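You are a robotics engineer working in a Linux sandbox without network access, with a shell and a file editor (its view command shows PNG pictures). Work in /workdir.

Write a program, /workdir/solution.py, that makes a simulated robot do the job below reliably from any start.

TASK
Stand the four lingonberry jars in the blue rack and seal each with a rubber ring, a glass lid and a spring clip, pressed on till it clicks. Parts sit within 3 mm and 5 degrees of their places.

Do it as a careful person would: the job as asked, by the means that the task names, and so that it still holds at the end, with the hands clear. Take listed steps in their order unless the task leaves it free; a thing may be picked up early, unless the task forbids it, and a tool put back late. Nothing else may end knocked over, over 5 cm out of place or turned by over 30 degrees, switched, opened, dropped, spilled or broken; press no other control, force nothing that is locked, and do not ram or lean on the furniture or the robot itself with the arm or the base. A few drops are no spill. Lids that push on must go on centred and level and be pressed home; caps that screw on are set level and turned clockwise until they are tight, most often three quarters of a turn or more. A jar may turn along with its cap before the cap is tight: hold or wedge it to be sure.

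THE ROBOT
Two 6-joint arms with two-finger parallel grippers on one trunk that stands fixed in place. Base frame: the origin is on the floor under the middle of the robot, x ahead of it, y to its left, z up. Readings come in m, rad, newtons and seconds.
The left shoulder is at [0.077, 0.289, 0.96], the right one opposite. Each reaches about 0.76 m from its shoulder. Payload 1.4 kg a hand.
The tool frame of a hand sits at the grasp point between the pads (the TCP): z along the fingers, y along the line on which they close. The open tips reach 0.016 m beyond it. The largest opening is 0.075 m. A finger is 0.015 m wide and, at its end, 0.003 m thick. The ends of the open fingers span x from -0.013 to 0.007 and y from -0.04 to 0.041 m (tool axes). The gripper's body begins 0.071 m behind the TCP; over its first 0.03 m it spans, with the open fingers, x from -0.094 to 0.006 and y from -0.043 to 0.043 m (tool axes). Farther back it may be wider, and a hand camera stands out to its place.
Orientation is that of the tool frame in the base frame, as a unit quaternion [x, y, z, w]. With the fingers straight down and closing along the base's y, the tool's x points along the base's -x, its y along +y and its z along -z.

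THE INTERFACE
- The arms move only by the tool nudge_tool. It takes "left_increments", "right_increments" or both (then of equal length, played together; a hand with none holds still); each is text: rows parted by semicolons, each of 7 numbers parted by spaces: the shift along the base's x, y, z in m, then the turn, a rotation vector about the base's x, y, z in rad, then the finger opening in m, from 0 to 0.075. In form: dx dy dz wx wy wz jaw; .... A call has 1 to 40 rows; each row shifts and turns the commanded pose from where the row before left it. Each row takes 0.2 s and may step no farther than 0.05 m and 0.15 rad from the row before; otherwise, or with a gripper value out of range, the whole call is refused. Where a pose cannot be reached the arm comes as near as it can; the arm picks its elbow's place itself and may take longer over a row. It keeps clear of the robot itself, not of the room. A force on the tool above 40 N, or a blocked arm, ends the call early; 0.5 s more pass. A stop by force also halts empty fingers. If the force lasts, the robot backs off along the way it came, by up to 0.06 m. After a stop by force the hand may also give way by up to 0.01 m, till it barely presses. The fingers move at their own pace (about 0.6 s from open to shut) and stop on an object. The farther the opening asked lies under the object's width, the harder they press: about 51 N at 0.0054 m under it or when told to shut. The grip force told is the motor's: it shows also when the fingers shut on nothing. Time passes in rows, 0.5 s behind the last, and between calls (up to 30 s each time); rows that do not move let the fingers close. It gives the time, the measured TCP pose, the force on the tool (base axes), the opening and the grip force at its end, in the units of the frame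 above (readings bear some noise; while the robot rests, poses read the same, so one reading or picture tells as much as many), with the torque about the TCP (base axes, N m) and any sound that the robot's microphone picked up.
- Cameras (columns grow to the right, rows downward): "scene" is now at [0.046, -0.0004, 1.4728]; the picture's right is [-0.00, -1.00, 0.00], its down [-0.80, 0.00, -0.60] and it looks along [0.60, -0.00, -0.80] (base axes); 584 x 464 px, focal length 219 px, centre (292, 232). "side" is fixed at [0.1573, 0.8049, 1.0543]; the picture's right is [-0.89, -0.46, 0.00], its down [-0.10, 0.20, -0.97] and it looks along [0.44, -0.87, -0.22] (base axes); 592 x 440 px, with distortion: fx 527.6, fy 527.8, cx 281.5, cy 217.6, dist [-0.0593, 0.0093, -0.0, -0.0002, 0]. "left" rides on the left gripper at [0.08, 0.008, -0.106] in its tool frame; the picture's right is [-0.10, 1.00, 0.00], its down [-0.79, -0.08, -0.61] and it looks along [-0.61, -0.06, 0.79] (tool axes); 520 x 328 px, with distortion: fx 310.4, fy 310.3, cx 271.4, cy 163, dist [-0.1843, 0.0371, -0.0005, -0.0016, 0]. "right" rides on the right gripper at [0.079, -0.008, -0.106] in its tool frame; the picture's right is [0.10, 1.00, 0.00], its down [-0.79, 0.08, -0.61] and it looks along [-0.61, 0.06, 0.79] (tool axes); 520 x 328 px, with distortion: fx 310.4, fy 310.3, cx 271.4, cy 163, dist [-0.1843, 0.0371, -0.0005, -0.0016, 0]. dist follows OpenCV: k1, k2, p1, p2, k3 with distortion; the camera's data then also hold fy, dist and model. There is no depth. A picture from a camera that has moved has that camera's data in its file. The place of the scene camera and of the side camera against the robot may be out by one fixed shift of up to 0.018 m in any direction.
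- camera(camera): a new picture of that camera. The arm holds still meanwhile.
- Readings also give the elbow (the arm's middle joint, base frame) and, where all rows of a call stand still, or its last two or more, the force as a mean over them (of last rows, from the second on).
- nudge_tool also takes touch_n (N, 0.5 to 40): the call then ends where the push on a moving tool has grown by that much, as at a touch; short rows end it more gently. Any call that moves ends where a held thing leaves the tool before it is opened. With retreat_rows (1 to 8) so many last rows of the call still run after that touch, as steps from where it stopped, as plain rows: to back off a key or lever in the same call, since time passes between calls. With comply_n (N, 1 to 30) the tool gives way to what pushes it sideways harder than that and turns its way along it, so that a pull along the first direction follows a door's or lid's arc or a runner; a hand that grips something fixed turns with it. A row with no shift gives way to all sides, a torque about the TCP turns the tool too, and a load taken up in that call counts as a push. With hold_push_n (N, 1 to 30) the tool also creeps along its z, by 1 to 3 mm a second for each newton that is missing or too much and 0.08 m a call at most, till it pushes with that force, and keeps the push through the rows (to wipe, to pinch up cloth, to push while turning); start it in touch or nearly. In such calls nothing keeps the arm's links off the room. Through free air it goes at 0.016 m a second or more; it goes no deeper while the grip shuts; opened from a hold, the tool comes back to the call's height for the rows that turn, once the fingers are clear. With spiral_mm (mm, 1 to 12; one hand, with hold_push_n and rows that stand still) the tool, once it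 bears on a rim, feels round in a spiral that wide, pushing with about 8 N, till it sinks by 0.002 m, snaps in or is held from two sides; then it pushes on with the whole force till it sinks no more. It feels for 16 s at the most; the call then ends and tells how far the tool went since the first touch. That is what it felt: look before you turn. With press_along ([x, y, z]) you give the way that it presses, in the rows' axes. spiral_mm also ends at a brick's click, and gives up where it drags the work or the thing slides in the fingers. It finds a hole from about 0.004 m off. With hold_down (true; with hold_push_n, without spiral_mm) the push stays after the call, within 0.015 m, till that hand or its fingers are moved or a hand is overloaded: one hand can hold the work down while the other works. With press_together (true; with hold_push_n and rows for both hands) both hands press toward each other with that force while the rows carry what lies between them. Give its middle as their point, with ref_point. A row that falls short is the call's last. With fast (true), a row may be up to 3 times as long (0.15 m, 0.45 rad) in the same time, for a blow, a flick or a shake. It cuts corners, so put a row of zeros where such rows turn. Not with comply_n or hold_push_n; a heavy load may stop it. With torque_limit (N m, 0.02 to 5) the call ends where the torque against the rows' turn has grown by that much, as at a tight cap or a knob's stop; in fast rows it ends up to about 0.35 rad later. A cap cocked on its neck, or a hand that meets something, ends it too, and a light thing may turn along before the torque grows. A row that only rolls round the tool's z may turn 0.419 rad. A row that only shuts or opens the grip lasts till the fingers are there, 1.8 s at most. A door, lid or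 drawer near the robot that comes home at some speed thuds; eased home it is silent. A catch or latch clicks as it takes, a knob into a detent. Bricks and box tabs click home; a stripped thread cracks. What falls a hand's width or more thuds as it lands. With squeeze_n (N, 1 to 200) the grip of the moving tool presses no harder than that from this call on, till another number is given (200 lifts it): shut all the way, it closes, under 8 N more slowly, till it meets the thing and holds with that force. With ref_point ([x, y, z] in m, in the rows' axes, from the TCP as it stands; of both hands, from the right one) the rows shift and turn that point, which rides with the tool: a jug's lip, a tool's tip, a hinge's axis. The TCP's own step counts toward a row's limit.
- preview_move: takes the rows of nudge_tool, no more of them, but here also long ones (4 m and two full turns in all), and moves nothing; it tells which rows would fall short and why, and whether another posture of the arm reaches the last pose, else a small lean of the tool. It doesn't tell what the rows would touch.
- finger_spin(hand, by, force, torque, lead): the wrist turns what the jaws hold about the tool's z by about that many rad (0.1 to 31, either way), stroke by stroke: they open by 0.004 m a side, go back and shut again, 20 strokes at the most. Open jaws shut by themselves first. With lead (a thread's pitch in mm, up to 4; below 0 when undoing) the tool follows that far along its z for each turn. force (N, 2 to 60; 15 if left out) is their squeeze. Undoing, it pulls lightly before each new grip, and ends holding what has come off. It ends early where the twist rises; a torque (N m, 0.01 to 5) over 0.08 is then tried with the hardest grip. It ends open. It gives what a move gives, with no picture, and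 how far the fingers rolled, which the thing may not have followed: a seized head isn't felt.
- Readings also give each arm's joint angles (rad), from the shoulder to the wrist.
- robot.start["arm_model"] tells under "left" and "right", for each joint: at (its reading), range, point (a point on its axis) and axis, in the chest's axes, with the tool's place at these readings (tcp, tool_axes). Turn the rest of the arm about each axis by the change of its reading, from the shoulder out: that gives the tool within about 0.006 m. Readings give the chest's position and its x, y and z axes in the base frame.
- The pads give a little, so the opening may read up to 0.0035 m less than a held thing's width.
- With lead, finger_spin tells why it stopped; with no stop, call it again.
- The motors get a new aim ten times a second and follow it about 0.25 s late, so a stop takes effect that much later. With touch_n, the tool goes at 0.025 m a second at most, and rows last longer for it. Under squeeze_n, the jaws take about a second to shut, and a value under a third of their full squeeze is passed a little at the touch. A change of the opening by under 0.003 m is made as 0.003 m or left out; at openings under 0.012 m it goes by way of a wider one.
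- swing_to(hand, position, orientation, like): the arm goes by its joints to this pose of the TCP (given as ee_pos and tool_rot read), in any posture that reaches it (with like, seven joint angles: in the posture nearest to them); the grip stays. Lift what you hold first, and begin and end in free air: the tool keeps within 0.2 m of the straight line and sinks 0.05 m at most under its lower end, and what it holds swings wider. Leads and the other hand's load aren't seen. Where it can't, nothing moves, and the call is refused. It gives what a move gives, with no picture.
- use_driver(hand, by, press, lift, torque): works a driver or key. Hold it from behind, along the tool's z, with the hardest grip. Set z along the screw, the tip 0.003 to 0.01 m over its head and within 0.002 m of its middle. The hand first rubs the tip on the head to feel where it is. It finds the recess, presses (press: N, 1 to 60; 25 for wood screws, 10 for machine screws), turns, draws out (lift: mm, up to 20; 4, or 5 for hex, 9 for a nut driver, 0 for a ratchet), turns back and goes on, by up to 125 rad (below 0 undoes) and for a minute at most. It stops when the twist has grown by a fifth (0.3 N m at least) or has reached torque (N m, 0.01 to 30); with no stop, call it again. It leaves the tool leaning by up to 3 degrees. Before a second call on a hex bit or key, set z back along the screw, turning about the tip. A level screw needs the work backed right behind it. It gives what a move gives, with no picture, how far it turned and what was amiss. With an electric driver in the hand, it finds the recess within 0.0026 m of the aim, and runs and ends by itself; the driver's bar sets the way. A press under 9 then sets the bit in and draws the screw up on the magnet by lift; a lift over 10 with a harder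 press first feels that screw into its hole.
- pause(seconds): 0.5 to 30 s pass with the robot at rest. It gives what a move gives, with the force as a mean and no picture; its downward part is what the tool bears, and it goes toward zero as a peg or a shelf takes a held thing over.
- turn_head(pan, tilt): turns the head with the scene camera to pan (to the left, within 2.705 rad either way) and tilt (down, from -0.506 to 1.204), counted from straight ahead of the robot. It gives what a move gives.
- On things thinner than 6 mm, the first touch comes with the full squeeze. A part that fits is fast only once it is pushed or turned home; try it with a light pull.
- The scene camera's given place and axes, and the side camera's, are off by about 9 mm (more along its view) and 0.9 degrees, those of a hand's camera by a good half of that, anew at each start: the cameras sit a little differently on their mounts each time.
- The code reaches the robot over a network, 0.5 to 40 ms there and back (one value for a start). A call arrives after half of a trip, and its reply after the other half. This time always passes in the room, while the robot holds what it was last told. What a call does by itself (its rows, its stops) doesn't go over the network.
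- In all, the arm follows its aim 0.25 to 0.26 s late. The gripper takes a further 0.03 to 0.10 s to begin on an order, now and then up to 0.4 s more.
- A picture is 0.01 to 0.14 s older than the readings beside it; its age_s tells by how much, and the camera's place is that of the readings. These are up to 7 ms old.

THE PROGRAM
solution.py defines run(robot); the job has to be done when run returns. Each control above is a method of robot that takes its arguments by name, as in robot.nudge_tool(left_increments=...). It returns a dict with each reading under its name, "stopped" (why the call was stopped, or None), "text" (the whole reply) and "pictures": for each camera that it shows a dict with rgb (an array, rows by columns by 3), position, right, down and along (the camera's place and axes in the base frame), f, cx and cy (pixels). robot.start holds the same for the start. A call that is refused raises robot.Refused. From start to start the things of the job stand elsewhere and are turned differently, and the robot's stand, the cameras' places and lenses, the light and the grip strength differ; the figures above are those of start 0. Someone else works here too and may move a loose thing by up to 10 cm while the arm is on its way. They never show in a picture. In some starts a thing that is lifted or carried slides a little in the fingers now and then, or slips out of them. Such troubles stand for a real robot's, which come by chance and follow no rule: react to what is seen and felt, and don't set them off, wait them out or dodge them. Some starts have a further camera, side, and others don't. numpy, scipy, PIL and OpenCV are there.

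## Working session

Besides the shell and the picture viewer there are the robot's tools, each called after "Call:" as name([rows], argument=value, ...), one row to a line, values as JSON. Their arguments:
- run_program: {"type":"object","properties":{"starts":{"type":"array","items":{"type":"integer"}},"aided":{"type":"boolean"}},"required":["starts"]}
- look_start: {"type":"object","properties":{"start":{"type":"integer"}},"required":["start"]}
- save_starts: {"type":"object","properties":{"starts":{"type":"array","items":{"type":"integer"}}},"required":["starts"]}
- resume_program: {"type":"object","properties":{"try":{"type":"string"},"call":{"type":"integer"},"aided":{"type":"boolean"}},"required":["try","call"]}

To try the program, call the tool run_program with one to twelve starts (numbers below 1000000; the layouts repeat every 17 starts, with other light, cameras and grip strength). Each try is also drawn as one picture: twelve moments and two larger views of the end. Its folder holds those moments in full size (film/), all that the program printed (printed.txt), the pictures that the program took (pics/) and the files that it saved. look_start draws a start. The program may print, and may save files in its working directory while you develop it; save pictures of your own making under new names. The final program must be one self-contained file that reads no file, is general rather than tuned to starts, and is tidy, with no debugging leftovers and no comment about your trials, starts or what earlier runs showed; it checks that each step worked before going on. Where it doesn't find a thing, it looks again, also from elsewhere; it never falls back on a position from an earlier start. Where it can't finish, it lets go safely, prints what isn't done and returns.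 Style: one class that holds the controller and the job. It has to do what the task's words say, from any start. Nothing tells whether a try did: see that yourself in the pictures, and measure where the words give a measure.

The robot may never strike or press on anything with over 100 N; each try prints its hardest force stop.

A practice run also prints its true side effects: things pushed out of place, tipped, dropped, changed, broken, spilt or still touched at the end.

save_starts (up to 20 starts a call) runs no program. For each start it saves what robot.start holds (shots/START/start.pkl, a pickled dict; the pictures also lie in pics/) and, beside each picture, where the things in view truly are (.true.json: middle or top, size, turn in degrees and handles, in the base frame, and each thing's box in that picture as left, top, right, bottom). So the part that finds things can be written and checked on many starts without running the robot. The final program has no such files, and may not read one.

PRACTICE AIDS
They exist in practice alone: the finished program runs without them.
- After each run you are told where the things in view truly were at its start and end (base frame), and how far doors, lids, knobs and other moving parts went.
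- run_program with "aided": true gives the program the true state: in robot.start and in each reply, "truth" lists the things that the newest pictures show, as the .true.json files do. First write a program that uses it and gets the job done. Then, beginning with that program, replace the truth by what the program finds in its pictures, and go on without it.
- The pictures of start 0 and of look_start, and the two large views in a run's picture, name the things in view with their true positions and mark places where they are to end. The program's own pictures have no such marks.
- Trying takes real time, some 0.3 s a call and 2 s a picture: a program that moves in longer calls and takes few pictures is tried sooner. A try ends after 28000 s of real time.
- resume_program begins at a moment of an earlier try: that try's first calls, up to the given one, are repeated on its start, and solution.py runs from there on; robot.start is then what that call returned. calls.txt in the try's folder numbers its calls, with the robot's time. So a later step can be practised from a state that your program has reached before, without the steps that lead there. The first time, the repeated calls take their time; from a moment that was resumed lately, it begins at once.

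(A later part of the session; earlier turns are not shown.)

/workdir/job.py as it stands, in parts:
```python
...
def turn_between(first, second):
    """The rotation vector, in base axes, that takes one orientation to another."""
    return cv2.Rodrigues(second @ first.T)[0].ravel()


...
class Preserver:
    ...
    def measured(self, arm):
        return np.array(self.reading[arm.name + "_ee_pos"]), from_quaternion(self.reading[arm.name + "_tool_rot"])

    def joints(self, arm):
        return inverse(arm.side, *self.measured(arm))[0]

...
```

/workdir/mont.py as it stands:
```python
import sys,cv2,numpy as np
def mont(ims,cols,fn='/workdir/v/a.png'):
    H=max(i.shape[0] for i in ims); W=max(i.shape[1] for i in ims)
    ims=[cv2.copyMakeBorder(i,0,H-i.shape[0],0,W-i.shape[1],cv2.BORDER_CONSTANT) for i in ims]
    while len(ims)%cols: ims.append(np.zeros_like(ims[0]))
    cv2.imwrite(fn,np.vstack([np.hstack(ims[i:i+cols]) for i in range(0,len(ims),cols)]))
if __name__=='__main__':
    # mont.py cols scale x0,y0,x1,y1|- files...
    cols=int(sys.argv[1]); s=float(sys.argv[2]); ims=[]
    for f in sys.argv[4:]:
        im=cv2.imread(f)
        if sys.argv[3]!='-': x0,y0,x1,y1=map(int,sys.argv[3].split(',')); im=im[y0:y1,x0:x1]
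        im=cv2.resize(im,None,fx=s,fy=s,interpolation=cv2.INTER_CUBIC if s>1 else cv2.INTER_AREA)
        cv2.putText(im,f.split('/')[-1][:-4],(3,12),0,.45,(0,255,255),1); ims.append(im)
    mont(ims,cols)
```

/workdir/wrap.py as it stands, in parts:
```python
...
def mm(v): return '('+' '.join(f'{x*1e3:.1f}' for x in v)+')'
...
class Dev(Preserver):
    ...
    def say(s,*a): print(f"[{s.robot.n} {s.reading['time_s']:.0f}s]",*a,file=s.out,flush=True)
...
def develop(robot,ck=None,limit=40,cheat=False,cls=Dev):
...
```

```bash
cd /workdir && cat wrap.py; cat t67.py; awk -F'[][ ]' '($2>=585 && $2<=640)' runs/063_start20/out.txt | cut -c1-260
```

```text
"""development wrapper: logs calls, views and truth"""
import pickle, time, os, traceback, numpy as np, job
from job import *
cv2.setNumThreads(1)
np.set_printoptions(precision=4,suppress=True,linewidth=190)
class Rec:
    def __init__(s,robot): s._r=robot; s.start=robot.start; s.Refused=robot.Refused; s.n=0; s.note(robot.start)
    def note(s,r):
        if r.get('truth'): s.now=r['truth']
    def __getattr__(s,name):
        if name=='now': return []
        f=getattr(s._r,name)
        def g(**k):
            r=f(**k); s.n+=1; s.note(r); return r
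        return g
KIND={'lingonberry jar':'jar','rubber ring':'ring','glass lid':'lid','spring clip':'clip','preserving rack':'rack'}
STATE=('arms','rack','things','wells','pucks','rack_sightings')
def mm(v): return '('+' '.join(f'{x*1e3:.1f}' for x in v)+')'
def tl(f): return f'{angle_between(UP,f[:,2])/DEG:.1f}'
def centre(t):
    c=np.array(t['centre'],float)
    if KIND.get(t['name'])=='clip': y=t['yaw']*DEG; c[:2]-=.0063*np.array([-np.sin(y),np.cos(y)])
    return c
class Dev(Preserver):
    def __init__(s,robot,ck=None):
        s.out=open('out.txt','w'); s.views=[]; s.tag=''; s.t0=time.time(); s.step=0
        if ck is None: super().__init__(Rec(robot))
        else:
            d=pickle.load(open(ck,'rb')); d['step']-=1; s.robot=Rec(robot); s.reading=robot.start; s.heard=''; s.stage=None; s.vacated=[]; s.unseen=np.zeros(SPOTS.shape[:2]); s.surveys=0; s.robot.n=d.pop('n'); s.step=d.pop('step'); s.__dict__.update(d); [setattr(w,'failures',getattr(w,'failures',0)) for w in s.wells]
    def say(s,*a): print(f"[{s.robot.n} {s.reading['time_s']:.0f}s]",*a,file=s.out,flush=True)
    def report(s,t): s.say('TROUBLE' if 'sealed' not in str(t) else 'ok',t)
    def ck(s): 
        os.makedirs('ck',exist_ok=True); d={k:v for k,v in vars(s).items() if k not in('out','views','tag','t0','robot','reading','heard','prepare')}; d['n']=s.robot.n; pickle.dump(d,open(f'ck/{s.robot.n}.pkl','wb'))
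    def picture(s,arm):
        v=super().picture(arm); v.arm=arm.name; v.tag=s.tag; v.truth=s.robot.now; v.call=s.robot.n
        w=changed(v,rgb=v.rgb.astype(np.uint8),mount=arm.mount,step=s.step,snap=pickle.dumps(dict(load=arm.load,rack=s.rack,wells=s.wells,things=s.things,well=getattr(s,'cur',None),arms=[changed(a,blank=None) for a in s.arms],pegs=s.pegs)))
        s.views.append(w); return v
    def send(s,arm,*a,**k):
        ok=super().send(arm,*a,**k)
        odd=[l for l in s.reading['text'].split('\n') if not l.startswith(('left_','right_','time','chest','head','left joints','right joints','truth','stops so far'))]
        if odd: s.say('  !',arm.name,[o[:110] for o in odd])
        return ok
    def true(s,kind,p):
        T=[t for t in s.robot.now if KIND.get(t['name'])==kind]
        return min(T,key=lambda t:np.linalg.norm(centre(t)-p)) if T else None
    def survey(s):
        t=s.tag; s.tag='search'; super().survey(); s.tag=t; s.say(' survey',{k:sum(t.kind==k for t in s.things) for k in PARTS})
    def fit_all(s,level,kind): s.tag='search'; super().fit_all(level,kind)
    def next_move(s,kind,wells):
        s.step+=1; s.ck(); t=time.process_time(); m=super().next_move(kind,wells); s.say(f'=== step {s.step} {kind} known {len(s.loose(kind))} plan {time.process_time()-t:.1f}s',m and f'{m.arm.name} {m.thing.position.round(3)} tilt {tl(m.thing.frame)} cost {m.cost:.1f} lean {m.lean/DEG:.0f} yaw {m.yaw/DEG:.0f} side {m.side}')
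        if m: s.cur=m.well
        s.tag='take'
        if s.step>s.limit: raise KeyboardInterrupt
        return m
    def sight_again(s,arm,view,thing,r):
        ok=super().sight_again(arm,view,thing,r); t=s.true(thing.kind,thing.position); s.say(' seen' if ok else ' NOT SEEN',thing.position.round(4),'tilt',tl(thing.frame),f'score {thing.score:.2f}',t and (t['centre'],t['tilt'])); return ok
    def aim_again(s,arm,t):
        s.tag='over'; r=super().aim_again(arm,t); s.say(' again',None if r is None else mm(r)); return r
    def reach_in(s,arm,p):
        try: super().reach_in(arm,p)
        finally: s.say(' in err',mm(s.pose(arm)[0]-p)); s.tag='held'
    def pinch_lightly(s,arm):
        super().pinch_lightly(arm); s.say(' pinch',arm.jaw,s.reading[arm.name+'_grasp_force'])
    def see_load(s,arm,view,*a):
        p=arm.load.position.copy(); f=super().see_load(arm,view,*a); l=arm.load
        s.say(' load',mm(l.position),'d',mm(f.position-p),f'pitch {np.arctan2(-f.frame[0,2],-f.frame[2,2])/DEG:.1f} roll {f.frame[1,2]/DEG:.1f} score {f.score:.2f}/{f.known:.2f} w {s.opening(arm):.4f}'); return f
    def sight_jar(s,arm,view,well):
        f=super().sight_jar(arm,view,well); s.say(' jar',f and (mm(f.position-s.seat(well,'jar')),round(float(f.score),2))); return f
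    def sight_rack(s,arm,view,*a):
        f=super().sight_rack(arm,view,*a); s.say(' rack',f and (mm(f.position-s.rack.position),round(float(f.fit),2),f.seen)); return f
    def put(s,arm,well): s.tag='put'; return super().put(arm,well)
    def let_go(s,arm,o):
        super().let_go(arm,o); s.tag='inspect'
    def press(s,arm):
        z=s.pose(arm)[0].copy(); n=s.robot.n; e=z-arm.aim[0]; super().press(arm); s.say(' press',s.heard,'steps',s.robot.n-n-1,'before',mm(e),'moved',mm(s.pose(arm)[0]-z))
    def centre(s,*a): s.say(' PINCH'); s.tag='pinch'; return super().centre(*a)
    def lower(s,arm,po,fr,seat):
        r=super().lower(arm,po,fr,seat); p,f=s.pose(arm); s.say(' lower',r,'load off seat',mm(p+f@arm.load.position-seat)); s.tag='put'; return r
    def set_down(s,arm,po,fr):
        t=arm.load.thing; n=s.robot.n; super().set_down(arm,po,fr); s.say(' SET DOWN',t.kind,t.position.round(3),'tilt',tl(t.frame),'lean',f'{angle_between(-UP,fr[:,2])/DEG:.0f}','calls',s.robot.n-n)
    def free_place(s,m):
        t=time.process_time(); r=super().free_place(m); s.say(' free place',r,len(s.vacated),f'{time.process_time()-t:.1f}s'); return r
    def find_seat(s,*a): r=super().find_seat(*a); s.tag='hover'; return r
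    def loosen(s,m): s.tag='take'; super().loosen(m); s.tag='take'
    def examine(s,arm,view,well,thing):
        r=super().examine(arm,view,well,thing); t=s.true(thing.kind,thing.position); j=s.true('jar',s.seat(well,'jar')+UP*.03)
        s.say(' EXAMINE',thing.kind,r,'tilt',tl(thing.frame),f'{thing.score:.2f}',mm(thing.position-s.seat(well,thing.kind)),'truth',t and (t['centre'][2],t['tilt'],j and mm((centre(t)-centre(j))[:2])))
        if s.cheat and t and thing.kind in('ring','lid') and t['tilt']>2:
            thing.frame=tilt_to(unit(UP+.18*unit(flat(centre(t)-centre(j))))); return 'crooked'
        return r
    def save(s):
        pickle.dump(dict(views=s.views,arms=s.arms,rack=s.rack,things=s.things,sightings=s.rack_sightings),open('views.pkl','wb')); s.say('real',round(time.time()-s.t0))
def develop(robot,ck=None,limit=40,cheat=False,cls=Dev):
    b=cls(robot,ck); b.limit=limit; b.cheat=cheat
    try:
        if ck: b.prepare=lambda:None
        b.attempt(b.work); b.finish()
    except KeyboardInterrupt: b.say('LIMIT')
    except Exception: b.say(traceback.format_exc())
    finally: b.say('stacks',[len(w.stack) for w in b.wells]); b.save()
from ds import *
def st(run,call):
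    d=load(run); v=[v for v in d['views'] if v.call==call][0]; s=pickle.loads(v.snap)
    b=Preserver.__new__(Preserver); b.things=s['things']; b.pegs=s['pegs']; b.rack=s['rack']; b.wells=s['wells']; b.arms=s['arms']
    return b,[a for a in b.arms if a.name==v.arm][0],s['well'],v
if __name__=='__main__':
  for run,calls in(('063_start20',(594,621,664,669,725,734)),('060_start44',(501,))):
    for c in calls:
        b,arm,well,v=st(run,c)
        print(run,c,'joints',v.joints.round(2),'bias',(arm.bias*1e3).round(0),'tool',v.tool[0].round(3),'other',b.arms[arm.side>0].aim[0].round(2))
        if arm.load:
            seat=b.seat(well,'clip'); cost,yaw=b.put_cost(arm,seat,b.obstacles(*well.stack)); p,f=b.put_pose(arm,seat,yaw)
            for h in(.05,.036,0): print('   ',h,b.motor_angles(arm,p+UP*h,f).round(2),'slack',round(b.slack(arm,p+UP*h,f),2),'dither',(dither(arm.side,b.motor_angles(arm,p+UP*h,f))*1e3).round(0))
        else: print('   ',b.motor_angles(arm,arm.aim[0]+arm.aim[1][:,2]*.042,arm.aim[1]).round(2))
[585 984s]  again (0.8 -1.1 0.0)
[586 988s]  in err (0.5 0.6 -0.5)
[591 994s]  load (9.8 0.4 48.2) d (0.3 0.4 2.3) pitch 9.3 roll -0.6 score 0.70/0.33 w 0.0143
[594 1000s]  load (9.8 0.4 48.2) d (0.6 -0.3 0.5) pitch 10.6 roll -0.4 score 0.64/0.65 w 0.0143
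[594 1000s]  jar ('(5.9 -9.4 0.3)', 0.75)
[596 1005s]   ! left ['stopped in row 12 (left hand): the force on the tool passed its limit at 40 N (the readings are from after the']
[596 1005s] TROUBLE the arm was stopped: stopped in row 12 (left hand): the force on the tool passed its limit at 40 N (the readings are from after the stop); the commanded pose is now the measured one
[606 1024s]  SET DOWN clip [0.368 0.236 0.75 ] tilt 0.4 lean 9 calls 10
[606 1024s] === step 19 clip known 2 plan 0.7s left [0.291 0.349 0.746] tilt 4.6 cost 0.2 lean 10 yaw 42 side 0
[609 1030s]  seen [0.2994 0.3415 0.7498] tilt 0.1 score 0.71 ([0.31, 0.335, 0.772], 0)
[612 1034s]  again (-0.3 -0.0 0.0)
[613 1038s]  in err (-1.3 0.4 1.9)
[618 1043s]  load (8.4 0.5 51.3) d (-0.6 0.5 2.9) pitch 8.9 roll -1.0 score 0.72/0.35 w 0.0143
[621 1049s]  load (6.7 -0.0 51.3) d (-1.7 -0.5 0.1) pitch 6.2 roll -0.1 score 0.67/0.58 w 0.0143
[621 1049s]  jar ('(4.9 -7.9 1.5)', 0.77)
[623 1052s]   ! left ["left hand out of reach, approached as far as the arm can: row 5 (row 5: the arm can't take that pose from this"]
[623 1052s] TROUBLE the arm was stopped: out of reach
[634 1074s]  SET DOWN clip [0.261 0.357 0.744] tilt 9.1 lean 6 calls 11
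[640 1083s]  jar ('(0.5 -6.1 0.5)', 0.63)
[640 1083s]  EXAMINE lid seated tilt 0.1 0.88 (-2.7 -4.5 3.4) truth (0.821, 0, '(0.0 0.0)')
[640 1083s] === step 20 clip known 2 plan 0.7s left [0.368 0.236 0.75 ] tilt 0.4 cost 0.3 lean 10 yaw -57 side 0
```

```bash
cd /workdir && sed -n '590,626p' runs/063_start20/calls.txt | cut -c1-420; cat ds.py
```

```text
590 994.0 s nudge_tool
591 994.1 s camera
592 997.6 s nudge_tool
593 999.9 s nudge_tool
594 1000.0 s camera
595 1001.5 s nudge_tool
596 1004.7 s nudge_tool
597 1008.0 s nudge_tool
598 1010.8 s nudge_tool
599 1013.1 s nudge_tool
600 1015.4 s nudge_tool
601 1017.1 s nudge_tool
602 1018.7 s nudge_tool
603 1020.2 s nudge_tool
604 1021.7 s nudge_tool
605 1022.6 s nudge_tool
606 1023.8 s nudge_tool
607 1027.3 s nudge_tool
608 1029.6 s nudge_tool
609 1029.6 s camera
610 1031.2 s nudge_tool
611 1033.7 s nudge_tool
612 1033.8 s camera
613 1037.5 s nudge_tool
614 1040.7 s nudge_tool
615 1041.4 s nudge_tool
616 1042.3 s nudge_tool
617 1043.2 s nudge_tool
618 1043.3 s camera
619 1047.1 s nudge_tool
620 1049.4 s nudge_tool
621 1049.4 s camera
622 1050.9 s nudge_tool
623 1052.5 s nudge_tool
624 1056.2 s nudge_tool
625 1058.9 s nudge_tool
626 1061.2 s nudge_tool
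import sys,glob; sys.path.insert(0,'/workdir')
from wrap import *
from mont import mont
def load(run):
    d=pickle.load(open(glob.glob(f'/workdir/runs/{run}/views.pkl')[0],'rb'))
    for v in d['views']: v.rgb=v.rgb.astype(np.float32)
    return d
def img(v,s=1,crop=None,sets=(),text=''):
    im=cv2.resize(v.rgb[...,::-1].astype(np.uint8),None,fx=s,fy=s,interpolation=cv2.INTER_CUBIC if s>1 else cv2.INTER_AREA)
    for uv,col in sets:
        for p in uv:
            if np.all(np.abs(p)<3000): cv2.circle(im,(int(round((p[0]+.5)*s-.5)),int(round((p[1]+.5)*s-.5))),1 if s>=2 else 0,col,-1)
    if crop is not None:
        x0,y0,x1,y1=[int(c*s) for c in crop]; im=cv2.copyMakeBorder(im,2000,2000,2000,2000,0)[y0+2000:y1+2000,x0+2000:x1+2000].copy()
    if text: cv2.putText(im,text,(3,12),0,.42,(0,0,0),3); cv2.putText(im,text,(3,12),0,.42,(0,255,255),1)
    return im
RUNS=['031_start2','031_start5']+[f'033_start{s}' for s in(4,7,9,13,14,16)]
def world(d):
    """truth -> model world, by the rack"""
    t=[t for v in d['views'] for t in v.truth if 'rack' in t['name']][0]
    y=turn_between(np.eye(3),d['rack'].frame)[2]-t['yaw']*DEG; y=(y+np.pi/4)%(np.pi/2)-np.pi/4; R=turn(UP*y)
    return lambda c: R@(np.array(c)-flat(t['centre']))+flat(d['rack'].position)
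def closeups(kind):
    for r in RUNS:
        d=load(r); W=world(d)
        for v in d['views']:
            if isinstance(v.tag,dict) and KIND[v.tag['name']]==kind: yield r,v,v.tag,W(v.tag['centre'])
def box(v,c,half):
    u=project(v,c); return (u[0]-half,u[1]-half,u[0]+half,u[1]+half)
def rect(v,o,ex,ey,half=.05,s=8):
    a=np.arange(-half*1000*s,half*1000*s)/s/1000; P=o+a[None,:,None]*ex-a[:,None,None]*ey
    im=cv2.remap(v.rgb,project(v,P).astype(np.float32),None,cv2.INTER_CUBIC); im=np.clip(im/np.percentile(im,97),0,1)**.9*255; im=im[...,::-1].astype(np.uint8).copy(); n=len(a)
    for k in range(-int(half*100),int(half*100)+1):
        u=int(n/2+k*10*s); cv2.line(im,(u,0),(u,8),(0,0,0)); cv2.line(im,(0,u),(8,u),(0,0,0)); cv2.putText(im,str(k*10),(u-8,20),0,.35,(0,0,0)); cv2.putText(im,str(-k*10),(10,u+4),0,.35,(0,0,0))
        for j in range(-int(half*100),int(half*100)+1): cv2.circle(im,(u,int(n/2+j*10*s)),1,(255,255,0),-1)
    return im
HT={'jar':.0365,'ring':.0015,'lid':.0065,'clip':.0225}
def draw(v,f,s=1.5,half=78,text='',outline=None):
    px,_=template(v,outline or OUTLINE[f.kind],f.position,f.frame)
    return img(v,s,box(v,f.position+f.frame[:,2]*HT[f.kind],half),[(px,(255,255,0))],text)
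def state(d,v,after=False):
    V=d['views']; i=[k for k,w in enumerate(V) if w is v][0]
    s=pickle.loads((V[min(i+1,len(V)-1)] if after else v).snap)
    b=Preserver.__new__(Preserver); b.things=s['things']; b.pegs=[]; b.rack=s['rack']; b.wells=s['wells']; b.arms=[changed(a,load=None) for a in d['arms']]
    arm=[a for a in b.arms if a.name==v.arm][0]; arm.load=s['load']; arm.mount=v.mount
    return b,arm,s['well']
def ckpt(run,n):
    b=Preserver.__new__(Preserver); b.__dict__.update(pickle.load(open(f'/workdir/runs/{run}/ck/{n}.pkl','rb'))); return b
```

```bash
cd /workdir && cat > solution.py <<'E'
import os; os.environ['OMP_NUM_THREADS']=os.environ['OPENBLAS_NUM_THREADS']='1'
import sys; sys.path.insert(0,'/workdir')
from wrap import *
class D(Dev):
    def send(s,arm,targets,*a,**k):
        ok=super().send(arm,targets,*a,**k)
        if s.robot.n>=592:
            s.say('   S',len(targets),'goal',targets[-1].round(3),'read',np.array(s.reading[arm.name+'_joint angles']),'ik',s.joints(arm).round(3),'bias',(arm.bias*1e3).round(),'F',s.reading[arm.name+'_contact_force'])
            if not ok: s.say(s.reading['text'][:900])
        if s.robot.n>=632: raise KeyboardInterrupt
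        return ok
def run(robot): develop(robot,'/workdir/runs/063_start20/ck/579.pkl',34,cls=D)
E
```

```text
(no output)
```

Call:
resume_program(try="063_start20", call=579, aided=true)

```text
start 20: the program ran to its end; ended at 1064 s after 54 calls; force stops 0; side effects: preserve clip2 is still touched; picture: runs/064_start20/film.png
truly, at the start (base frame, m): preserving rack middle [0.401, 0.039, 0.759], turned -87.0 degrees; lingonberry jar middle [0.522, 0.457, 0.776], turned -79.0 degrees; rubber ring middle [0.465, 0.237, 0.767], turned -84.0 degrees; glass lid middle [0.497, 0.327, 0.756], turned 147.0 degrees; lingonberry jar middle [0.451, -0.343, 0.786], turned -88.0 degrees; rubber ring middle [0.444, -0.143, 0.767], turned -88.0 degrees; glass lid middle [0.564, -0.249, 0.746], turned 128.0 degrees; lingonberry jar middle [0.29, 0.437, 0.786], turned 92.0 degrees; rubber ring middle [0.296, 0.22, 0.767], turned -84.0 degrees; glass lid middle [0.382, 0.455, 0.756], turned -149.0 degrees; lingonberry jar middle [0.256, -0.455, 0.768], turned -6.0 degrees; rubber ring middle [0.274, -0.149, 0.767], turned -88.0 degrees; glass lid middle [0.357, -0.362, 0.756], turned 104.0 degrees; spring clip middle [0.387, 0.229, 0.772], turned -84.0 degrees; spring clip middle [0.367, -0.197, 0.772], turned 7.0 degrees; spring clip middle [0.307, 0.334, 0.772], turned 87.0 degrees
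truly, at the end (base frame, m): preserving rack middle [0.401, 0.039, 0.759], turned -87.0 degrees; lingonberry jar middle [0.449, 0.091, 0.784], turned -112.0 degrees; rubber ring middle [0.45, 0.091, 0.813], turned -137.0 degrees; glass lid middle [0.45, 0.091, 0.821], turned 113.0 degrees; lingonberry jar middle [0.454, -0.009, 0.784], turned -47.0 degrees; rubber ring middle [0.349, 0.087, 0.813], turned -60.0 degrees; glass lid middle [0.454, -0.009, 0.821], turned 157.0 degrees; lingonberry jar middle [0.349, 0.086, 0.784], turned -13.0 degrees; rubber ring middle [0.355, -0.013, 0.813], turned -86.0 degrees; glass lid middle [0.349, 0.087, 0.821], turned 146.0 degrees; lingonberry jar middle [0.355, -0.013, 0.784], turned 54.0 degrees; rubber ring middle [0.454, -0.009, 0.813], turned -51.0 degrees; glass lid middle [0.355, -0.013, 0.821], turned 159.0 degrees; spring clip middle [0.46, -0.011, 0.826], turned -111.0 degrees; spring clip middle [0.344, 0.091, 0.826], turned 43.0 degrees; spring clip middle [0.448, 0.098, 0.856], turned 19.0 degrees
```

```bash
cd /workdir && cut -c1-520 runs/064_start20/out.txt | head -120
```

```text
[579 971s] === step 18 clip known 2 plan 0.9s left [0.36  0.244 0.739] tilt 1.8 cost 0.0 lean 10 yaw -11 side 0
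[583 981s]  seen [0.3675 0.2374 0.7496] tilt 0.0 score 0.65 ([0.39, 0.23, 0.772], 0)
[585 984s]  again (0.8 -0.6 0.0)
[586 988s]  in err (-0.1 0.5 -0.3)
[591 994s]  load (9.4 0.3 48.6) d (0.5 0.3 2.4) pitch 10.2 roll -0.3 score 0.71/0.30 w 0.0143
[592 998s]    S 13 goal [ 0.596  0.937  0.679  1.285  1.556 -0.077] read [ 0.597  0.916  0.     0.716  1.257  1.566 -0.068] ik [ 0.597  0.914  0.717  1.255  1.565 -0.07 ] bias [-3.  7. -9. -1. -0. -3.] F [-8.2, 5.5, -3.3]
[593 1000s]    S 9 goal [ 0.596  0.937  0.679  1.285  1.556 -0.077] read [ 0.6    0.934  0.     0.714  1.271  1.559 -0.075] ik [ 0.6    0.932  0.716  1.269  1.558 -0.076] bias [-3.  7. -9. -1. -0. -3.] F [-7.8, 4.9, -3.8]
[594 1000s]  load (9.4 0.1 49.0) d (0.0 -0.2 0.4) pitch 10.0 roll -0.5 score 0.66/0.61 w 0.0143
[594 1000s]  jar ('(4.2 -7.7 0.2)', 0.75)
[595 1002s]    S 4 goal [0.682 0.994 0.595 1.304 1.567 0.01 ] read [0.681 0.962 0.    0.637 1.278 1.56  0.002] ik [0.681 0.96  0.638 1.275 1.559 0.001] bias [ -4.   5. -31.  13.  -1.  -1.] F [-5.5, 4.9, -1.8]
[596 1004s]    S 11 goal [0.682 1.071 0.508 1.313 1.567 0.01 ] read [0.682 1.072 0.    0.531 1.302 1.564 0.009] ik [0.683 1.075 0.524 1.307 1.564 0.008] bias [ -4.   5. -31.  13.  -1.  -1.] F [11.4, -7.9, 1.6]
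[597 1004s]  load (9.4 0.1 49.0) d (-0.7 0.1 -0.4) pitch 8.3 roll -0.8 score 0.66/0.62 w 0.0143
[597 1004s]  jar ('(6.5 -13.0 0.8)', 0.71)
[598 1007s]    S 10 goal [0.69  1.114 0.457 1.325 1.572 0.018] read [0.691 1.086 0.    0.476 1.306 1.569 0.014] ik [0.691 1.085 0.479 1.304 1.569 0.014] bias [ -1.  -2. -18.   8.   2.   1.] F [-2.9, 1.8, 0.9]
[599 1010s]    S 9 goal [0.691 1.138 0.454 1.335 1.572 0.02 ] read [0.695 1.143 0.    0.48  1.314 1.573 0.021] ik [0.694 1.151 0.464 1.323 1.574 0.022] bias [ -1.  23. -21.  19.   3.   4.] F [8.5, -6.8, 0.3]
[600 1012s]    S 9 goal [0.689 1.11  0.463 1.331 1.568 0.016] read [0.691 1.11  0.    0.49  1.316 1.567 0.016] ik [0.69  1.11  0.49  1.315 1.566 0.014] bias [ -3.  -6. -12.  14.  -1.  -1.] F [-5.7, 5.7, -3.1]
[601 1015s]    S 12 goal [0.69  1.073 0.661 1.162 1.571 0.019] read [0.693 1.068 0.    0.667 1.178 1.576 0.017] ik [0.693 1.069 0.666 1.178 1.577 0.017] bias [ -2.  -2. -24.  15.   1.   2.] F [4.1, -3.7, 1.1]
[601 1015s]  lower True load off seat (-1.8 2.2 3.0)
[602 1016s]    S 3 goal [0.691 1.104 0.662 1.2   1.578 0.019] read [0.695 1.079 0.    0.658 1.196 1.576 0.016] ik [0.694 1.079 0.659 1.194 1.576 0.015] bias [ -2.  -2. -24.  15.   1.   2.] F [-5.0, 3.4, 3.9]
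[603 1017s]    S 3 goal [0.692 1.139 0.668 1.216 1.577 0.017] read [0.695 1.079 0.    0.667 1.192 1.571 0.014] ik [0.694 1.078 0.666 1.193 1.572 0.016] bias [ -2.  -2. -24.  15.   1.   2.] F [5.1, -4.8, 10.3]
[604 1018s]    S 3 goal [0.692 1.162 0.687 1.215 1.574 0.018] read [0.695 1.079 0.    0.672 1.189 1.571 0.016] ik [0.694 1.077 0.675 1.187 1.571 0.016] bias [ -2.  -2. -24.  15.   1.   2.] F [-3.8, 3.5, 10.0]
[605 1019s]    S 3 goal [0.692 1.185 0.709 1.21  1.574 0.017] read [0.696 1.075 0.    0.682 1.182 1.571 0.016] ik [0.696 1.075 0.682 1.182 1.571 0.016] bias [ -2.  -2. -24.  15.   1.   2.] F [3.7, -4.8, 17.3]
[606 1020s]    S 3 goal [0.694 1.207 0.729 1.207 1.574 0.017] read [0.695 1.073 0.    0.689 1.176 1.571 0.016] ik [0.695 1.073 0.692 1.174 1.571 0.016] bias [ -2.  -2. -24.  15.   1.   2.] F [0.1, -0.4, 19.7]
[607 1022s]    S 3 goal [0.693 1.23  0.751 1.202 1.574 0.018] read [0.696 1.077 0.    0.689 1.178 1.569 0.016] ik [0.697 1.078 0.687 1.179 1.569 0.016] bias [ -2.  -2. -24.  15.   1.   2.] F [-5.2, 4.3, 20.6]
[608 1023s]   ! left ['heard: snap']
[608 1023s]    S 3 goal [0.694 1.26  0.759 1.204 1.574 0.018] read [0.696 1.084 0.    0.691 1.176 1.567 0.016] ik [0.697 1.084 0.692 1.175 1.569 0.017] bias [ -2.  -2. -24.  15.   1.   2.] F [-5.1, 3.8, 25.2]
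[609 1024s]    S 1 goal [0.695 1.082 0.669 1.19  1.571 0.019] read [0.695 1.054 0.    0.709 1.166 1.574 0.017] ik [0.694 1.057 0.705 1.168 1.572 0.017] bias [ -2.  -2. -24.  15.   1.   2.] F [-4.6, 3.3, 0.6]
[609 1024s]  press heard: snap steps 7 before (-1.7 1.7 8.0) moved (-4.9 2.7 -4.3)
[610 1025s]    S 1 goal [0.695 1.082 0.669 1.19  1.571 0.019] read [0.695 1.054 0.    0.709 1.166 1.574 0.017] ik [0.694 1.058 0.702 1.169 1.575 0.019] bias [ -2.  -2. -24.  15.   1.   2.] F [2.2, -2.0, 0.7]
[611 1026s]    S 3 goal [0.692 1.079 0.542 1.316 1.576 0.021] read [0.693 1.051 0.    0.574 1.29  1.574 0.017] ik [0.693 1.05  0.575 1.289 1.574 0.017] bias [ -2.  -2. -24.  15.   1.   2.] F [-10.8, 8.6, -1.3]
[612 1028s]    S 4 goal [0.692 0.967 0.589 1.363 1.576 0.021] read [0.693 0.993 0.    0.569 1.358 1.574 0.017] ik [0.693 0.999 0.559 1.365 1.575 0.018] bias [ -2.  -2. -24.  15.   1.   2.] F [3.0, -2.1, 0.0]
[613 1030s]    S 9 goal [0.692 0.967 0.589 1.363 1.576 0.021] read [0.696 0.97  0.    0.6   1.36  1.576 0.021] ik [0.697 0.967 0.61  1.354 1.578 0.022] bias [ -2.  -2. -24.  15.   1.   2.] F [-8.0, 6.8, -4.7]
[614 1030s]  EXAMINE clip seated tilt 1.0 0.60 (2.5 -8.6 3.1) truth (0.826, 0, '(0.1 0.3)')
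[614 1030s] === step 19 clip known 1 plan 0.4s left [0.291 0.349 0.746] tilt 4.6 cost 0.2 lean 10 yaw 42 side 0
[615 1035s]    S 16 goal [-0.114 -0.013  2.29   0.677  1.745  0.587] read [-0.108 -0.002  0.     2.281  0.695  1.733  0.574] ik [-0.108 -0.001  2.279  0.696  1.734  0.575] bias [ -4.   0. -21.  10.  -1.  -0.] F [4.6, 0.0, 0.8]
[616 1037s]    S 9 goal [-0.114 -0.013  2.29   0.677  1.745  0.587] read [-0.108 -0.019  0.     2.295  0.681  1.747  0.588] ik [-0.107 -0.018  2.294  0.682  1.749  0.589] bias [ -4.   0. -21.  10.  -1.  -0.] F [3.0, -0.4, 0.3]
[617 1037s]  seen [0.2996 0.3416 0.7498] tilt 0.0 score 0.72 ([0.31, 0.335, 0.772], 0)
[618 1038s]    S 3 goal [-0.167 -0.028  2.321  0.623  1.659  0.51 ] read [-0.157 -0.028  0.     2.325  0.63   1.67   0.518] ik [-0.156 -0.027  2.325  0.632  1.671  0.519] bias [-7.  4. -7. -2. -3. -2.] F [3.5, -0.1, -0.7]
[619 1041s]    S 10 goal [-0.172  0.015  2.347  0.554  1.658  0.504] read [-0.168  0.012  0.     2.353  0.555  1.662  0.506] ik [-0.166  0.012  2.353  0.556  1.662  0.508] bias [-7.  4. -7. -2. -3. -2.] F [2.3, -0.3, -1.0]
[620 1041s]  again (-0.5 -0.2 0.0)
[621 1045s]    S 16 goal [-0.186  0.169  2.408  0.341  1.656  0.488] read [-0.18   0.166  0.     2.414  0.344  1.656  0.49 ] ik [-0.18   0.165  2.413  0.343  1.656  0.492] bias [-6.  3. -6. -1. -4. -3.] F [-0.4, -0.1, 0.1]
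[621 1045s]  in err (0.2 -0.4 0.3)
[622 1048s]    S 1 goal [-0.186  0.169  2.408  0.341  1.656  0.488] read [-0.182  0.166  0.     2.414  0.339  1.656  0.49 ] ik [-0.18   0.166  2.412  0.339  1.657  0.49 ] bias [-6.  3. -6. -1. -4. -3.] F [0.1, -0.2, -0.5]
[623 1049s]    S 1 goal [-0.186  0.169  2.408  0.341  1.656  0.488] read [-0.18   0.166  0.     2.414  0.339  1.656  0.49 ] ik [-0.18   0.166  2.412  0.339  1.657  0.49 ] bias [-6.  3. -6. -1. -4. -3.] F [-0.1, -0.1, 0.3]
[624 1050s]    S 2 goal [-0.186  0.094  2.365  0.445  1.656  0.488] read [-0.182  0.098  0.     2.386  0.433  1.655  0.49 ] ik [-0.182  0.097  2.386  0.432  1.655  0.491] bias [-6.  3. -6. -1. -4. -3.] F [3.7, 0.4, -1.8]
[625 1051s]    S 2 goal [-0.186  0.014  2.304  0.585  1.656  0.488] read [-0.182  0.017  0.     2.325  0.574  1.656  0.49 ] ik [-0.18   0.017  2.326  0.573  1.657  0.491] bias [-6.  3. -6. -1. -4. -3.] F [1.7, -0.5, -4.2]
[626 1051s]  load (10.0 0.5 49.1) d (0.9 0.5 2.3) pitch 9.3 roll -1.0 score 0.72/0.23 w 0.0143
[627 1054s]    S 12 goal [ 0.403  0.624  1.215  1.077  1.541 -0.094] read [ 0.401  0.607  0.     1.232  1.059  1.546 -0.086] ik [ 0.402  0.608  1.231  1.059  1.547 -0.085] bias [-6.  3. -6. -1. -4. -3.] F [-5.7, 3.6, -1.2]
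[628 1057s]    S 9 goal [ 0.403  0.624  1.215  1.077  1.541 -0.094] read [ 0.408  0.628  0.     1.215  1.079  1.541 -0.091] ik [ 0.408  0.63   1.212  1.082  1.543 -0.091] bias [-6.  3. -6. -1. -4. -3.] F [5.6, -1.4, 1.1]
[629 1057s]  load (10.0 0.5 49.1) d (0.3 -0.4 -0.0) pitch 9.3 roll -0.7 score 0.67/0.65 w 0.0145
[629 1057s]  jar ('(1.8 -2.4 0.3)', 0.82)
[630 1058s]    S 4 goal [0.5   0.669 1.184 1.056 1.557 0.001] read [ 0.499  0.656  0.     1.19   1.07   1.548 -0.005] ik [ 0.499  0.657  1.189  1.07   1.547 -0.006] bias [-5. -4.  1. -4. -2. -3.] F [-4.6, 3.5, -1.2]
[631 1061s]    S 10 goal [0.5   0.676 1.233 1.001 1.557 0.001] read [0.506 0.675 0.    1.237 1.002 1.559 0.002] ik [ 0.505  0.674  1.239  1.002  1.557 -0.   ] bias [-5. -4.  1. -4. -2. -3.] F [-0.5, 0.0, 0.2]
[632 1061s]  load (10.0 0.5 49.1) d (0.2 -0.2 -1.0) pitch 8.1 roll -1.0 score 0.62/0.58 w 0.0145
[632 1061s]  jar ('(0.2 -3.5 0.4)', 0.71)
[633 1064s]    S 10 goal [0.505 0.682 1.258 0.973 1.56  0.009] read [0.508 0.681 0.    1.265 0.969 1.56  0.007] ik [0.508 0.68  1.267 0.968 1.56  0.007] bias [-5.  1. -5. -2. -0.  0.] F [-4.6, 2.2, -2.4]
[633 1064s] LIMIT
[633 1064s] stacks [4, 4, 4, 3]
[633 1064s] real 133
```

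```bash
cd /workdir && cat > solution.py <<'E'
import os; os.environ['OMP_NUM_THREADS']=os.environ['OPENBLAS_NUM_THREADS']='1'
import sys; sys.path.insert(0,'/workdir')
from wrap import *
class D(Dev):
    def send(s,arm,targets,*a,**k):
        ok=super().send(arm,targets,*a,**k)
        p,f=s.measured(arm)
        s.say('   S',len(targets),'goal',targets[-1].round(3),'ik',s.joints(arm).round(3),'bias',(arm.bias*1e3).round(),'cmd-meas',mm(arm.command[0]-p),mm(turn_between(f,arm.command[1])),'F',s.reading[arm.name+'_contact_force'])
        if not ok: s.say(s.reading['text'][:1200])
        if s.robot.n>=650: raise KeyboardInterrupt
        return ok
def run(robot): develop(robot,'/workdir/runs/063_start20/ck/606.pkl',34,cls=D)
E
```

```text
(no output)
```

Call:
resume_program(try="063_start20", call=606, aided=true)

```text
start 20: the program ran to its end; ended at 1111 s after 44 calls; force stops 2, the hardest at 40 N; side effects: none; picture: runs/065_start20/film.png
truly, at the start (base frame, m): preserving rack middle [0.401, 0.039, 0.759], turned -87.0 degrees; lingonberry jar middle [0.522, 0.457, 0.776], turned -79.0 degrees; rubber ring middle [0.465, 0.237, 0.767], turned -84.0 degrees; glass lid middle [0.497, 0.327, 0.756], turned 147.0 degrees; lingonberry jar middle [0.451, -0.343, 0.786], turned -88.0 degrees; rubber ring middle [0.444, -0.143, 0.767], turned -88.0 degrees; glass lid middle [0.564, -0.249, 0.746], turned 128.0 degrees; lingonberry jar middle [0.29, 0.437, 0.786], turned 92.0 degrees; rubber ring middle [0.296, 0.22, 0.767], turned -84.0 degrees; glass lid middle [0.382, 0.455, 0.756], turned -149.0 degrees; lingonberry jar middle [0.256, -0.455, 0.768], turned -6.0 degrees; rubber ring middle [0.274, -0.149, 0.767],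 turned -88.0 degrees; glass lid middle [0.357, -0.362, 0.756], turned 104.0 degrees; spring clip middle [0.387, 0.229, 0.772], turned -84.0 degrees; spring clip middle [0.367, -0.197, 0.772], turned 7.0 degrees; spring clip middle [0.307, 0.334, 0.772], turned 87.0 degrees
truly, at the end (base frame, m): preserving rack middle [0.401, 0.039, 0.759], turned -87.0 degrees; lingonberry jar middle [0.449, 0.091, 0.784], turned -112.0 degrees; rubber ring middle [0.45, 0.091, 0.813], turned -137.0 degrees; glass lid middle [0.45, 0.091, 0.821], turned 113.0 degrees; lingonberry jar middle [0.455, -0.009, 0.784], turned -42.0 degrees; rubber ring middle [0.349, 0.087, 0.813], turned -60.0 degrees; glass lid middle [0.455, -0.01, 0.821], turned 162.0 degrees; lingonberry jar middle [0.349, 0.086, 0.784], turned -13.0 degrees; glass lid middle [0.349, 0.086, 0.821], turned 146.0 degrees; lingonberry jar middle [0.355, -0.013, 0.784], turned 54.0 degrees; rubber ring middle [0.454, -0.009, 0.813], turned -47.0 degrees; glass lid middle [0.355, -0.013, 0.821], turned 159.0 degrees; spring clip middle [0.389, 0.231, 0.772], turned -86.0 degrees; spring clip middle [0.344, 0.091, 0.826], turned 43.0 degrees; spring clip middle [0.312, 0.339, 0.772], turned 88.0 degrees; spring clip middle [0.358, -0.007, 0.826], turned -25.0 degrees
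```

```bash
cd /workdir && cut -c1-420 runs/065_start20/out.txt | grep -v -E '^(left_|right_|chest|head|time)' | head -120
```

```text
[606 1024s] === step 19 clip known 2 plan 0.7s left [0.291 0.349 0.746] tilt 4.6 cost 0.2 lean 10 yaw 42 side 0
[607 1027s]    S 10 goal [-0.121  0.023  2.312  0.669  1.747  0.581] ik [-0.091  0.004  2.291  0.679  1.759  0.59 ] bias [-10.  36.   0.   2.   2.  -6.] cmd-meas (-8.0 4.7 -8.9) (-13.2 30.3 18.4) F [3.6, -0.4, -1.4]
[608 1030s]    S 9 goal [-0.121  0.023  2.312  0.669  1.747  0.581] ik [-0.095 -0.007  2.299  0.688  1.766  0.6  ] bias [-10.  36.   0.   2.   2.  -6.] cmd-meas (-4.0 3.4 -9.6) (-18.5 25.0 4.9) F [-0.7, -0.7, -2.5]
[609 1030s]  seen [0.2991 0.3419 0.7498] tilt 0.1 score 0.72 ([0.31, 0.335, 0.772], 0)
[610 1033s]    S 10 goal [-0.188  0.04   2.367  0.541  1.648  0.49 ] ik [-0.157  0.     2.362  0.559  1.668  0.514] bias [-23.  31.  10. -15. -15. -16.] cmd-meas (-3.4 4.8 -9.9) (-19.9 26.2 4.4) F [-0.8, 0.2, -0.7]
[611 1035s]    S 9 goal [-0.195  0.047  2.362  0.539  1.643  0.485] ik [-0.167  0.012  2.354  0.555  1.664  0.507] bias [-30.  38.   6. -17. -19. -22.] cmd-meas (-4.5 3.7 -9.6) (-20.9 25.8 2.4) F [0.3, -0.2, 0.0]
[612 1035s]  again (-0.2 0.2 0.0)
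[613 1039s]    S 16 goal [-0.211  0.201  2.423  0.326  1.639  0.468] ik [-0.181  0.156  2.424  0.342  1.66   0.491] bias [-29.  36.   8. -16. -21. -22.] cmd-meas (-4.1 4.3 -9.9) (-21.3 25.4 3.3) F [-0.1, -1.1, 0.4]
[613 1039s]  in err (-2.4 -0.8 0.3)
[614 1042s]    S 1 goal [-0.211  0.201  2.423  0.326  1.639  0.468] ik [-0.181  0.157  2.423  0.342  1.66   0.491] bias [-29.  36.   8. -16. -21. -22.] cmd-meas (-4.3 4.2 -9.9) (-21.3 25.4 3.3) F [-1.7, 0.0, 0.7]
[615 1043s]    S 1 goal [-0.211  0.201  2.423  0.326  1.639  0.468] ik [-0.181  0.157  2.423  0.342  1.66   0.491] bias [-29.  36.   8. -16. -21. -22.] cmd-meas (-4.3 4.2 -9.9) (-21.3 25.4 3.3) F [-0.8, -0.4, -0.2]
[616 1044s]    S 2 goal [-0.211  0.125  2.38   0.43   1.639  0.468] ik [-0.182  0.101  2.385  0.432  1.659  0.492] bias [-29.  36.   8. -16. -21. -22.] cmd-meas (-2.2 4.7 -4.6) (-17.6 16.0 1.0) F [3.3, -0.5, -4.5]
[617 1045s]    S 2 goal [-0.211  0.046  2.318  0.57   1.639  0.468] ik [-0.182  0.026  2.326  0.566  1.659  0.492] bias [-29.  36.   8. -16. -21. -22.] cmd-meas (-1.7 4.8 -2.9) (-17.4 15.0 1.0) F [1.9, -1.0, -2.9]
[618 1045s]  load (6.5 0.2 49.6) d (-0.3 0.2 2.4) pitch 8.5 roll -0.3 score 0.72/0.34 w 0.0145
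[619 1049s]    S 16 goal [ 0.571  1.039  0.556  1.366  1.539 -0.096] ik [ 0.569  1.017  0.524  1.346  1.542 -0.091] bias [-29.  36.   8. -16. -21. -22.] cmd-meas (-10.6 5.1 -18.9) (38.1 63.2 -8.7) F [-8.2, 6.4, -2.7]
[620 1052s]    S 9 goal [ 0.571  1.039  0.556  1.366  1.539 -0.096] ik [ 0.571  1.049  0.474  1.312  1.531 -0.098] bias [-29.  36.   8. -16. -21. -22.] cmd-meas (-22.7 15.7 -17.2) (74.4 102.6 2.9) F [-9.3, 5.5, -3.2]
[621 1052s]  load (6.5 0.2 49.6) d (-1.1 0.3 1.9) pitch 8.3 roll -0.3 score 0.67/0.64 w 0.0145
[621 1052s]  jar ('(12.9 -14.0 1.9)', 0.56)
[622 1053s]    S 4 goal [0.682 0.949 0.733 1.329 1.574 0.009] ik [ 0.681  0.981  0.661  1.359  1.56  -0.005] bias [-5. -1. 40. 40.  2. -3.] cmd-meas (-3.5 4.6 -2.7) (14.8 -0.3 15.3) F [10.6, -8.2, 3.0]
[623 1056s]    S 13 goal [0.682 1.229 0.261 1.523 1.574 0.009] ik [0.679 1.154 0.395 1.312 1.568 0.003] bias [-5. -1. 40. 40.  2. -3.] cmd-meas (-26.5 21.1 -4.7) (98.6 114.3 5.2) F [-29.7, 24.5, -9.6]
[624 1058s]   ! left ['stopped in row 5 (left hand): the force on the tool passed its limit at 40 N (the readings are from after the ']
[624 1058s]    S 9 goal [0.687 1.27  0.181 1.523 1.577 0.016] ik [0.677 1.144 0.425 1.277 1.574 0.009] bias [  1.  40. -40.  40.   5.   4.] cmd-meas (0.0 0.0 0.0) (0.0 0.0 0.0) F [6.3, -4.9, 0.9]
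[624 1058s] time_s: 1057.7
left joints allow a turn about the tool's z of: [2.094, -2.094]
stops so far: 2, the hardest at 40 N
stopped in row 5 (left hand): the force on the tool passed its limit at 40 N (the readings are from after the stop); the commanded pose is now the measured one
[624 1058s] TROUBLE the arm was stopped: stopped in row 5 (left hand): the force on the tool passed its limit at 40 N (the readings are from after the stop); the commanded pose is now the measured one
[625 1062s]    S 18 goal [-0.191  0.092  2.285  0.602  1.646  0.488] ik [-0.184  0.037  2.279  0.638  1.642  0.481] bias [  1.  40. -40.  40.   5.   4.] cmd-meas (0.3 2.4 -14.3) (-1.8 25.3 15.1) F [-0.8, 0.7, 1.7]
[626 1064s]    S 11 goal [-0.191  0.146  2.325  0.509  1.646  0.488] ik [-0.184  0.1    2.327  0.536  1.651  0.493] bias [  1.  40. -40.  40.   5.   4.] cmd-meas (1.1 1.2 -10.3) (-7.7 15.8 1.5) F [-1.2, -0.8, 1.4]
[627 1067s]    S 9 goal [-0.197  0.146  2.355  0.456  1.637  0.481] ik [-0.185  0.104  2.352  0.491  1.643  0.488] bias [ -5.  40. -10. -13.  -3.  -3.] cmd-meas (1.1 2.6 -10.2) (-6.2 8.6 3.9) F [1.7, 0.6, 0.6]
[628 1069s]    S 9 goal [-0.202  0.146  2.366  0.438  1.635  0.478] ik [-0.194  0.101  2.368  0.464  1.642  0.484] bias [-11.  40.   1. -31.  -5.  -6.] cmd-meas (0.6 1.3 -10.0) (-8.7 15.6 0.8) F [0.2, 0.3, -0.8]
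[629 1071s]    S 6 goal [-0.2    0.182  2.385  0.386  1.634  0.478] ik [-0.189  0.132  2.388  0.422  1.643  0.486] bias [ -8.  40.  -1. -27.  -6.  -6.] cmd-meas (2.1 1.9 -10.8) (-9.6 9.3 0.9) F [1.4, 0.6, 0.1]
[630 1072s]    S 5 goal [-0.2    0.197  2.393  0.362  1.634  0.478] ik [-0.193  0.144  2.396  0.395  1.644  0.485] bias [ -8.  40.  -1. -27.  -6.  -6.] cmd-meas (1.0 0.7 -11.5) (-11.5 15.3 -1.6) F [-2.6, -0.1, 0.0]
[631 1074s]    S 5 goal [-0.2    0.214  2.4    0.339  1.634  0.478] ik [-0.191  0.158  2.405  0.368  1.643  0.485] bias [ -8.  40.  -1. -27.  -6.  -6.] cmd-meas (0.0 1.1 -11.9) (-11.2 19.9 0.6) F [0.0, 0.2, 0.1]
[632 1076s]    S 5 goal [-0.2    0.23   2.408  0.315  1.634  0.478] ik [-0.192  0.166  2.403  0.368  1.64   0.484] bias [ -8.  40.  -1. -27.  -6.  -6.] cmd-meas (0.2 1.5 -15.7) (-7.3 15.0 1.3) F [-1.6, -1.3, 4.2]
[633 1076s]    S 1 goal [-0.2    0.23   2.408  0.315  1.634  0.478] ik [-0.191  0.168  2.401  0.369  1.642  0.485] bias [ -8.  40.  -1. -27.  -6.  -6.] cmd-meas (-0.3 1.4 -15.6) (-9.2 14.3 1.1) F [-0.9, 0.8, 3.1]
[634 1078s]    S 3 goal [-0.191  0.098  2.346  0.49   1.638  0.489] ik [-0.181  0.061  2.355  0.513  1.643  0.49 ] bias [ -8.  40.  -1. -27.  -6.  -6.] cmd-meas (4.0 2.6 -6.5) (-5.3 4.3 7.3) F [1.9, 2.2, -4.3]
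[634 1078s]  SET DOWN clip [0.299 0.342 0.749] tilt 0.2 lean 9 calls 10
[635 1081s]    S 13 goal [ 0.655  0.483  1.27   1.336  1.571 -0.01 ] ik [0.659 0.458 1.249 1.35  1.579 0.004] bias [ -8.  40.  -1. -27.  -6.  -6.] cmd-meas (-0.5 0.9 -13.7) (13.8 29.4 -11.1) F [-4.6, 4.0, -2.8]
[636 1082s]    S 1 goal [ 0.655  0.483  1.27   1.336  1.571 -0.01 ] ik [0.659 0.457 1.251 1.348 1.579 0.004] bias [ -8.  40.  -1. -27.  -6.  -6.] cmd-meas (-0.6 1.0 -13.7) (14.5 31.3 -11.1) F [-4.1, 3.3, -1.6]
[638 1086s]    S 8 goal [0.684 1.062 0.568 1.376 1.571 0.006] ik [ 0.678  1.017  0.602  1.357  1.572 -0.001] bias [ -8.  40.  -1. -27.  -6.  -6.] cmd-meas (-2.6 -2.0 -12.5) (17.4 23.9 0.9) F [-10.1, 9.2, -3.1]
[639 1087s]    S 1 goal [0.684 1.062 0.568 1.376 1.571 0.006] ik [ 0.679  1.024  0.581  1.363  1.573 -0.001] bias [ -8.  40.  -1. -27.  -6.  -6.] cmd-meas (-4.1 -0.3 -14.6) (22.0 30.9 1.5) F [-8.9, 8.1, -2.9]
[640 1087s]  jar ('(2.8 -7.6 0.2)', 0.76)
[640 1087s]  EXAMINE lid seated tilt 0.2 0.86 (-0.3 -5.3 6.8) truth (0.821, 0, '(0.0 -1.0)')
[640 1087s] === step 20 clip known 2 plan 0.6s left [0.368 0.236 0.75 ] tilt 0.4 cost 0.3 lean 10 yaw -57 side 0
[641 1091s]    S 14 goal [ 0.227  0.254  2.033  0.668  1.447 -0.769] ik [ 0.231  0.248  1.997  0.72   1.446 -0.761] bias [ -8.  40.  -1. -27.  -6.  -6.] cmd-meas (0.2 1.8 -9.7) (-0.3 -11.7 -4.1) F [3.6, -1.3, -1.5]
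[642 1094s]    S 9 goal [ 0.227  0.254  2.033  0.668  1.447 -0.769] ik [ 0.223  0.232  2.019  0.699  1.429 -0.773] bias [ -8.  40.  -1. -27.  -6.  -6.] cmd-meas (0.7 1.4 -9.6) (17.8 1.7 2.6) F [0.8, 0.4, -0.2]
[643 1094s]  seen [0.3706 0.237  0.7403] tilt 0.1 score 0.64 ([0.389, 0.231, 0.772], 0)
[644 1098s]    S 15 goal [0.218 0.275 2.045 0.638 1.713 0.777] ik [0.227 0.233 2.038 0.668 1.715 0.778] bias [  2.  26.  11. -30.  13.   2.] cmd-meas (0.7 2.5 -14.0) (2.6 19.6 7.9) F [-1.3, 0.9, 0.5]
[645 1100s]    S 9 goal [0.218 0.275 2.045 0.638 1.713 0.777] ik [0.229 0.242 2.043 0.664 1.724 0.784] bias [  2.  26.  11. -30.  13.   2.] cmd-meas (2.0 1.4 -10.3) (-7.3 12.7 2.1) F [-1.4, 0.7, 0.0]
[646 1100s]  seen [0.3676 0.2347 0.7496] tilt 0.1 score 0.73 ([0.389, 0.231, 0.772], 0)
[647 1104s]    S 15 goal [ 0.235  0.253  2.033  0.672  1.449 -0.767] ik [ 0.229  0.24   2.026  0.696  1.447 -0.761] bias [ -8.  32.   4. -27.  -7.  -5.] cmd-meas (1.7 -1.9 -5.4) (2.9 -4.4 -11.4) F [-0.3, -0.5, -2.1]
[648 1107s]    S 9 goal [ 0.235  0.253  2.033  0.672  1.449 -0.767] ik [ 0.231  0.23   2.02   0.704  1.436 -0.768] bias [ -8.  32.   4. -27.  -7.  -5.] cmd-meas (0.9 0.6 -9.4) (14.1 1.3 -1.1) F [2.1, -0.3, -1.1]
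[649 1107s]  seen [0.3683 0.2406 0.7497] tilt 0.1 score 0.65 ([0.389, 0.231, 0.772], 0)
[650 1111s]    S 15 goal [0.208 0.254 2.046 0.656 1.711 0.775] ik [0.219 0.229 2.029 0.69  1.712 0.769] bias [  2.  24.  11. -30.  10.  -0.] cmd-meas (0.6 3.3 -11.0) (-0.5 7.2 17.0) F [0.1, -0.5, -0.5]
[650 1111s] LIMIT
[650 1111s] stacks [4, 4, 3, 3]
[650 1111s] real 107
```

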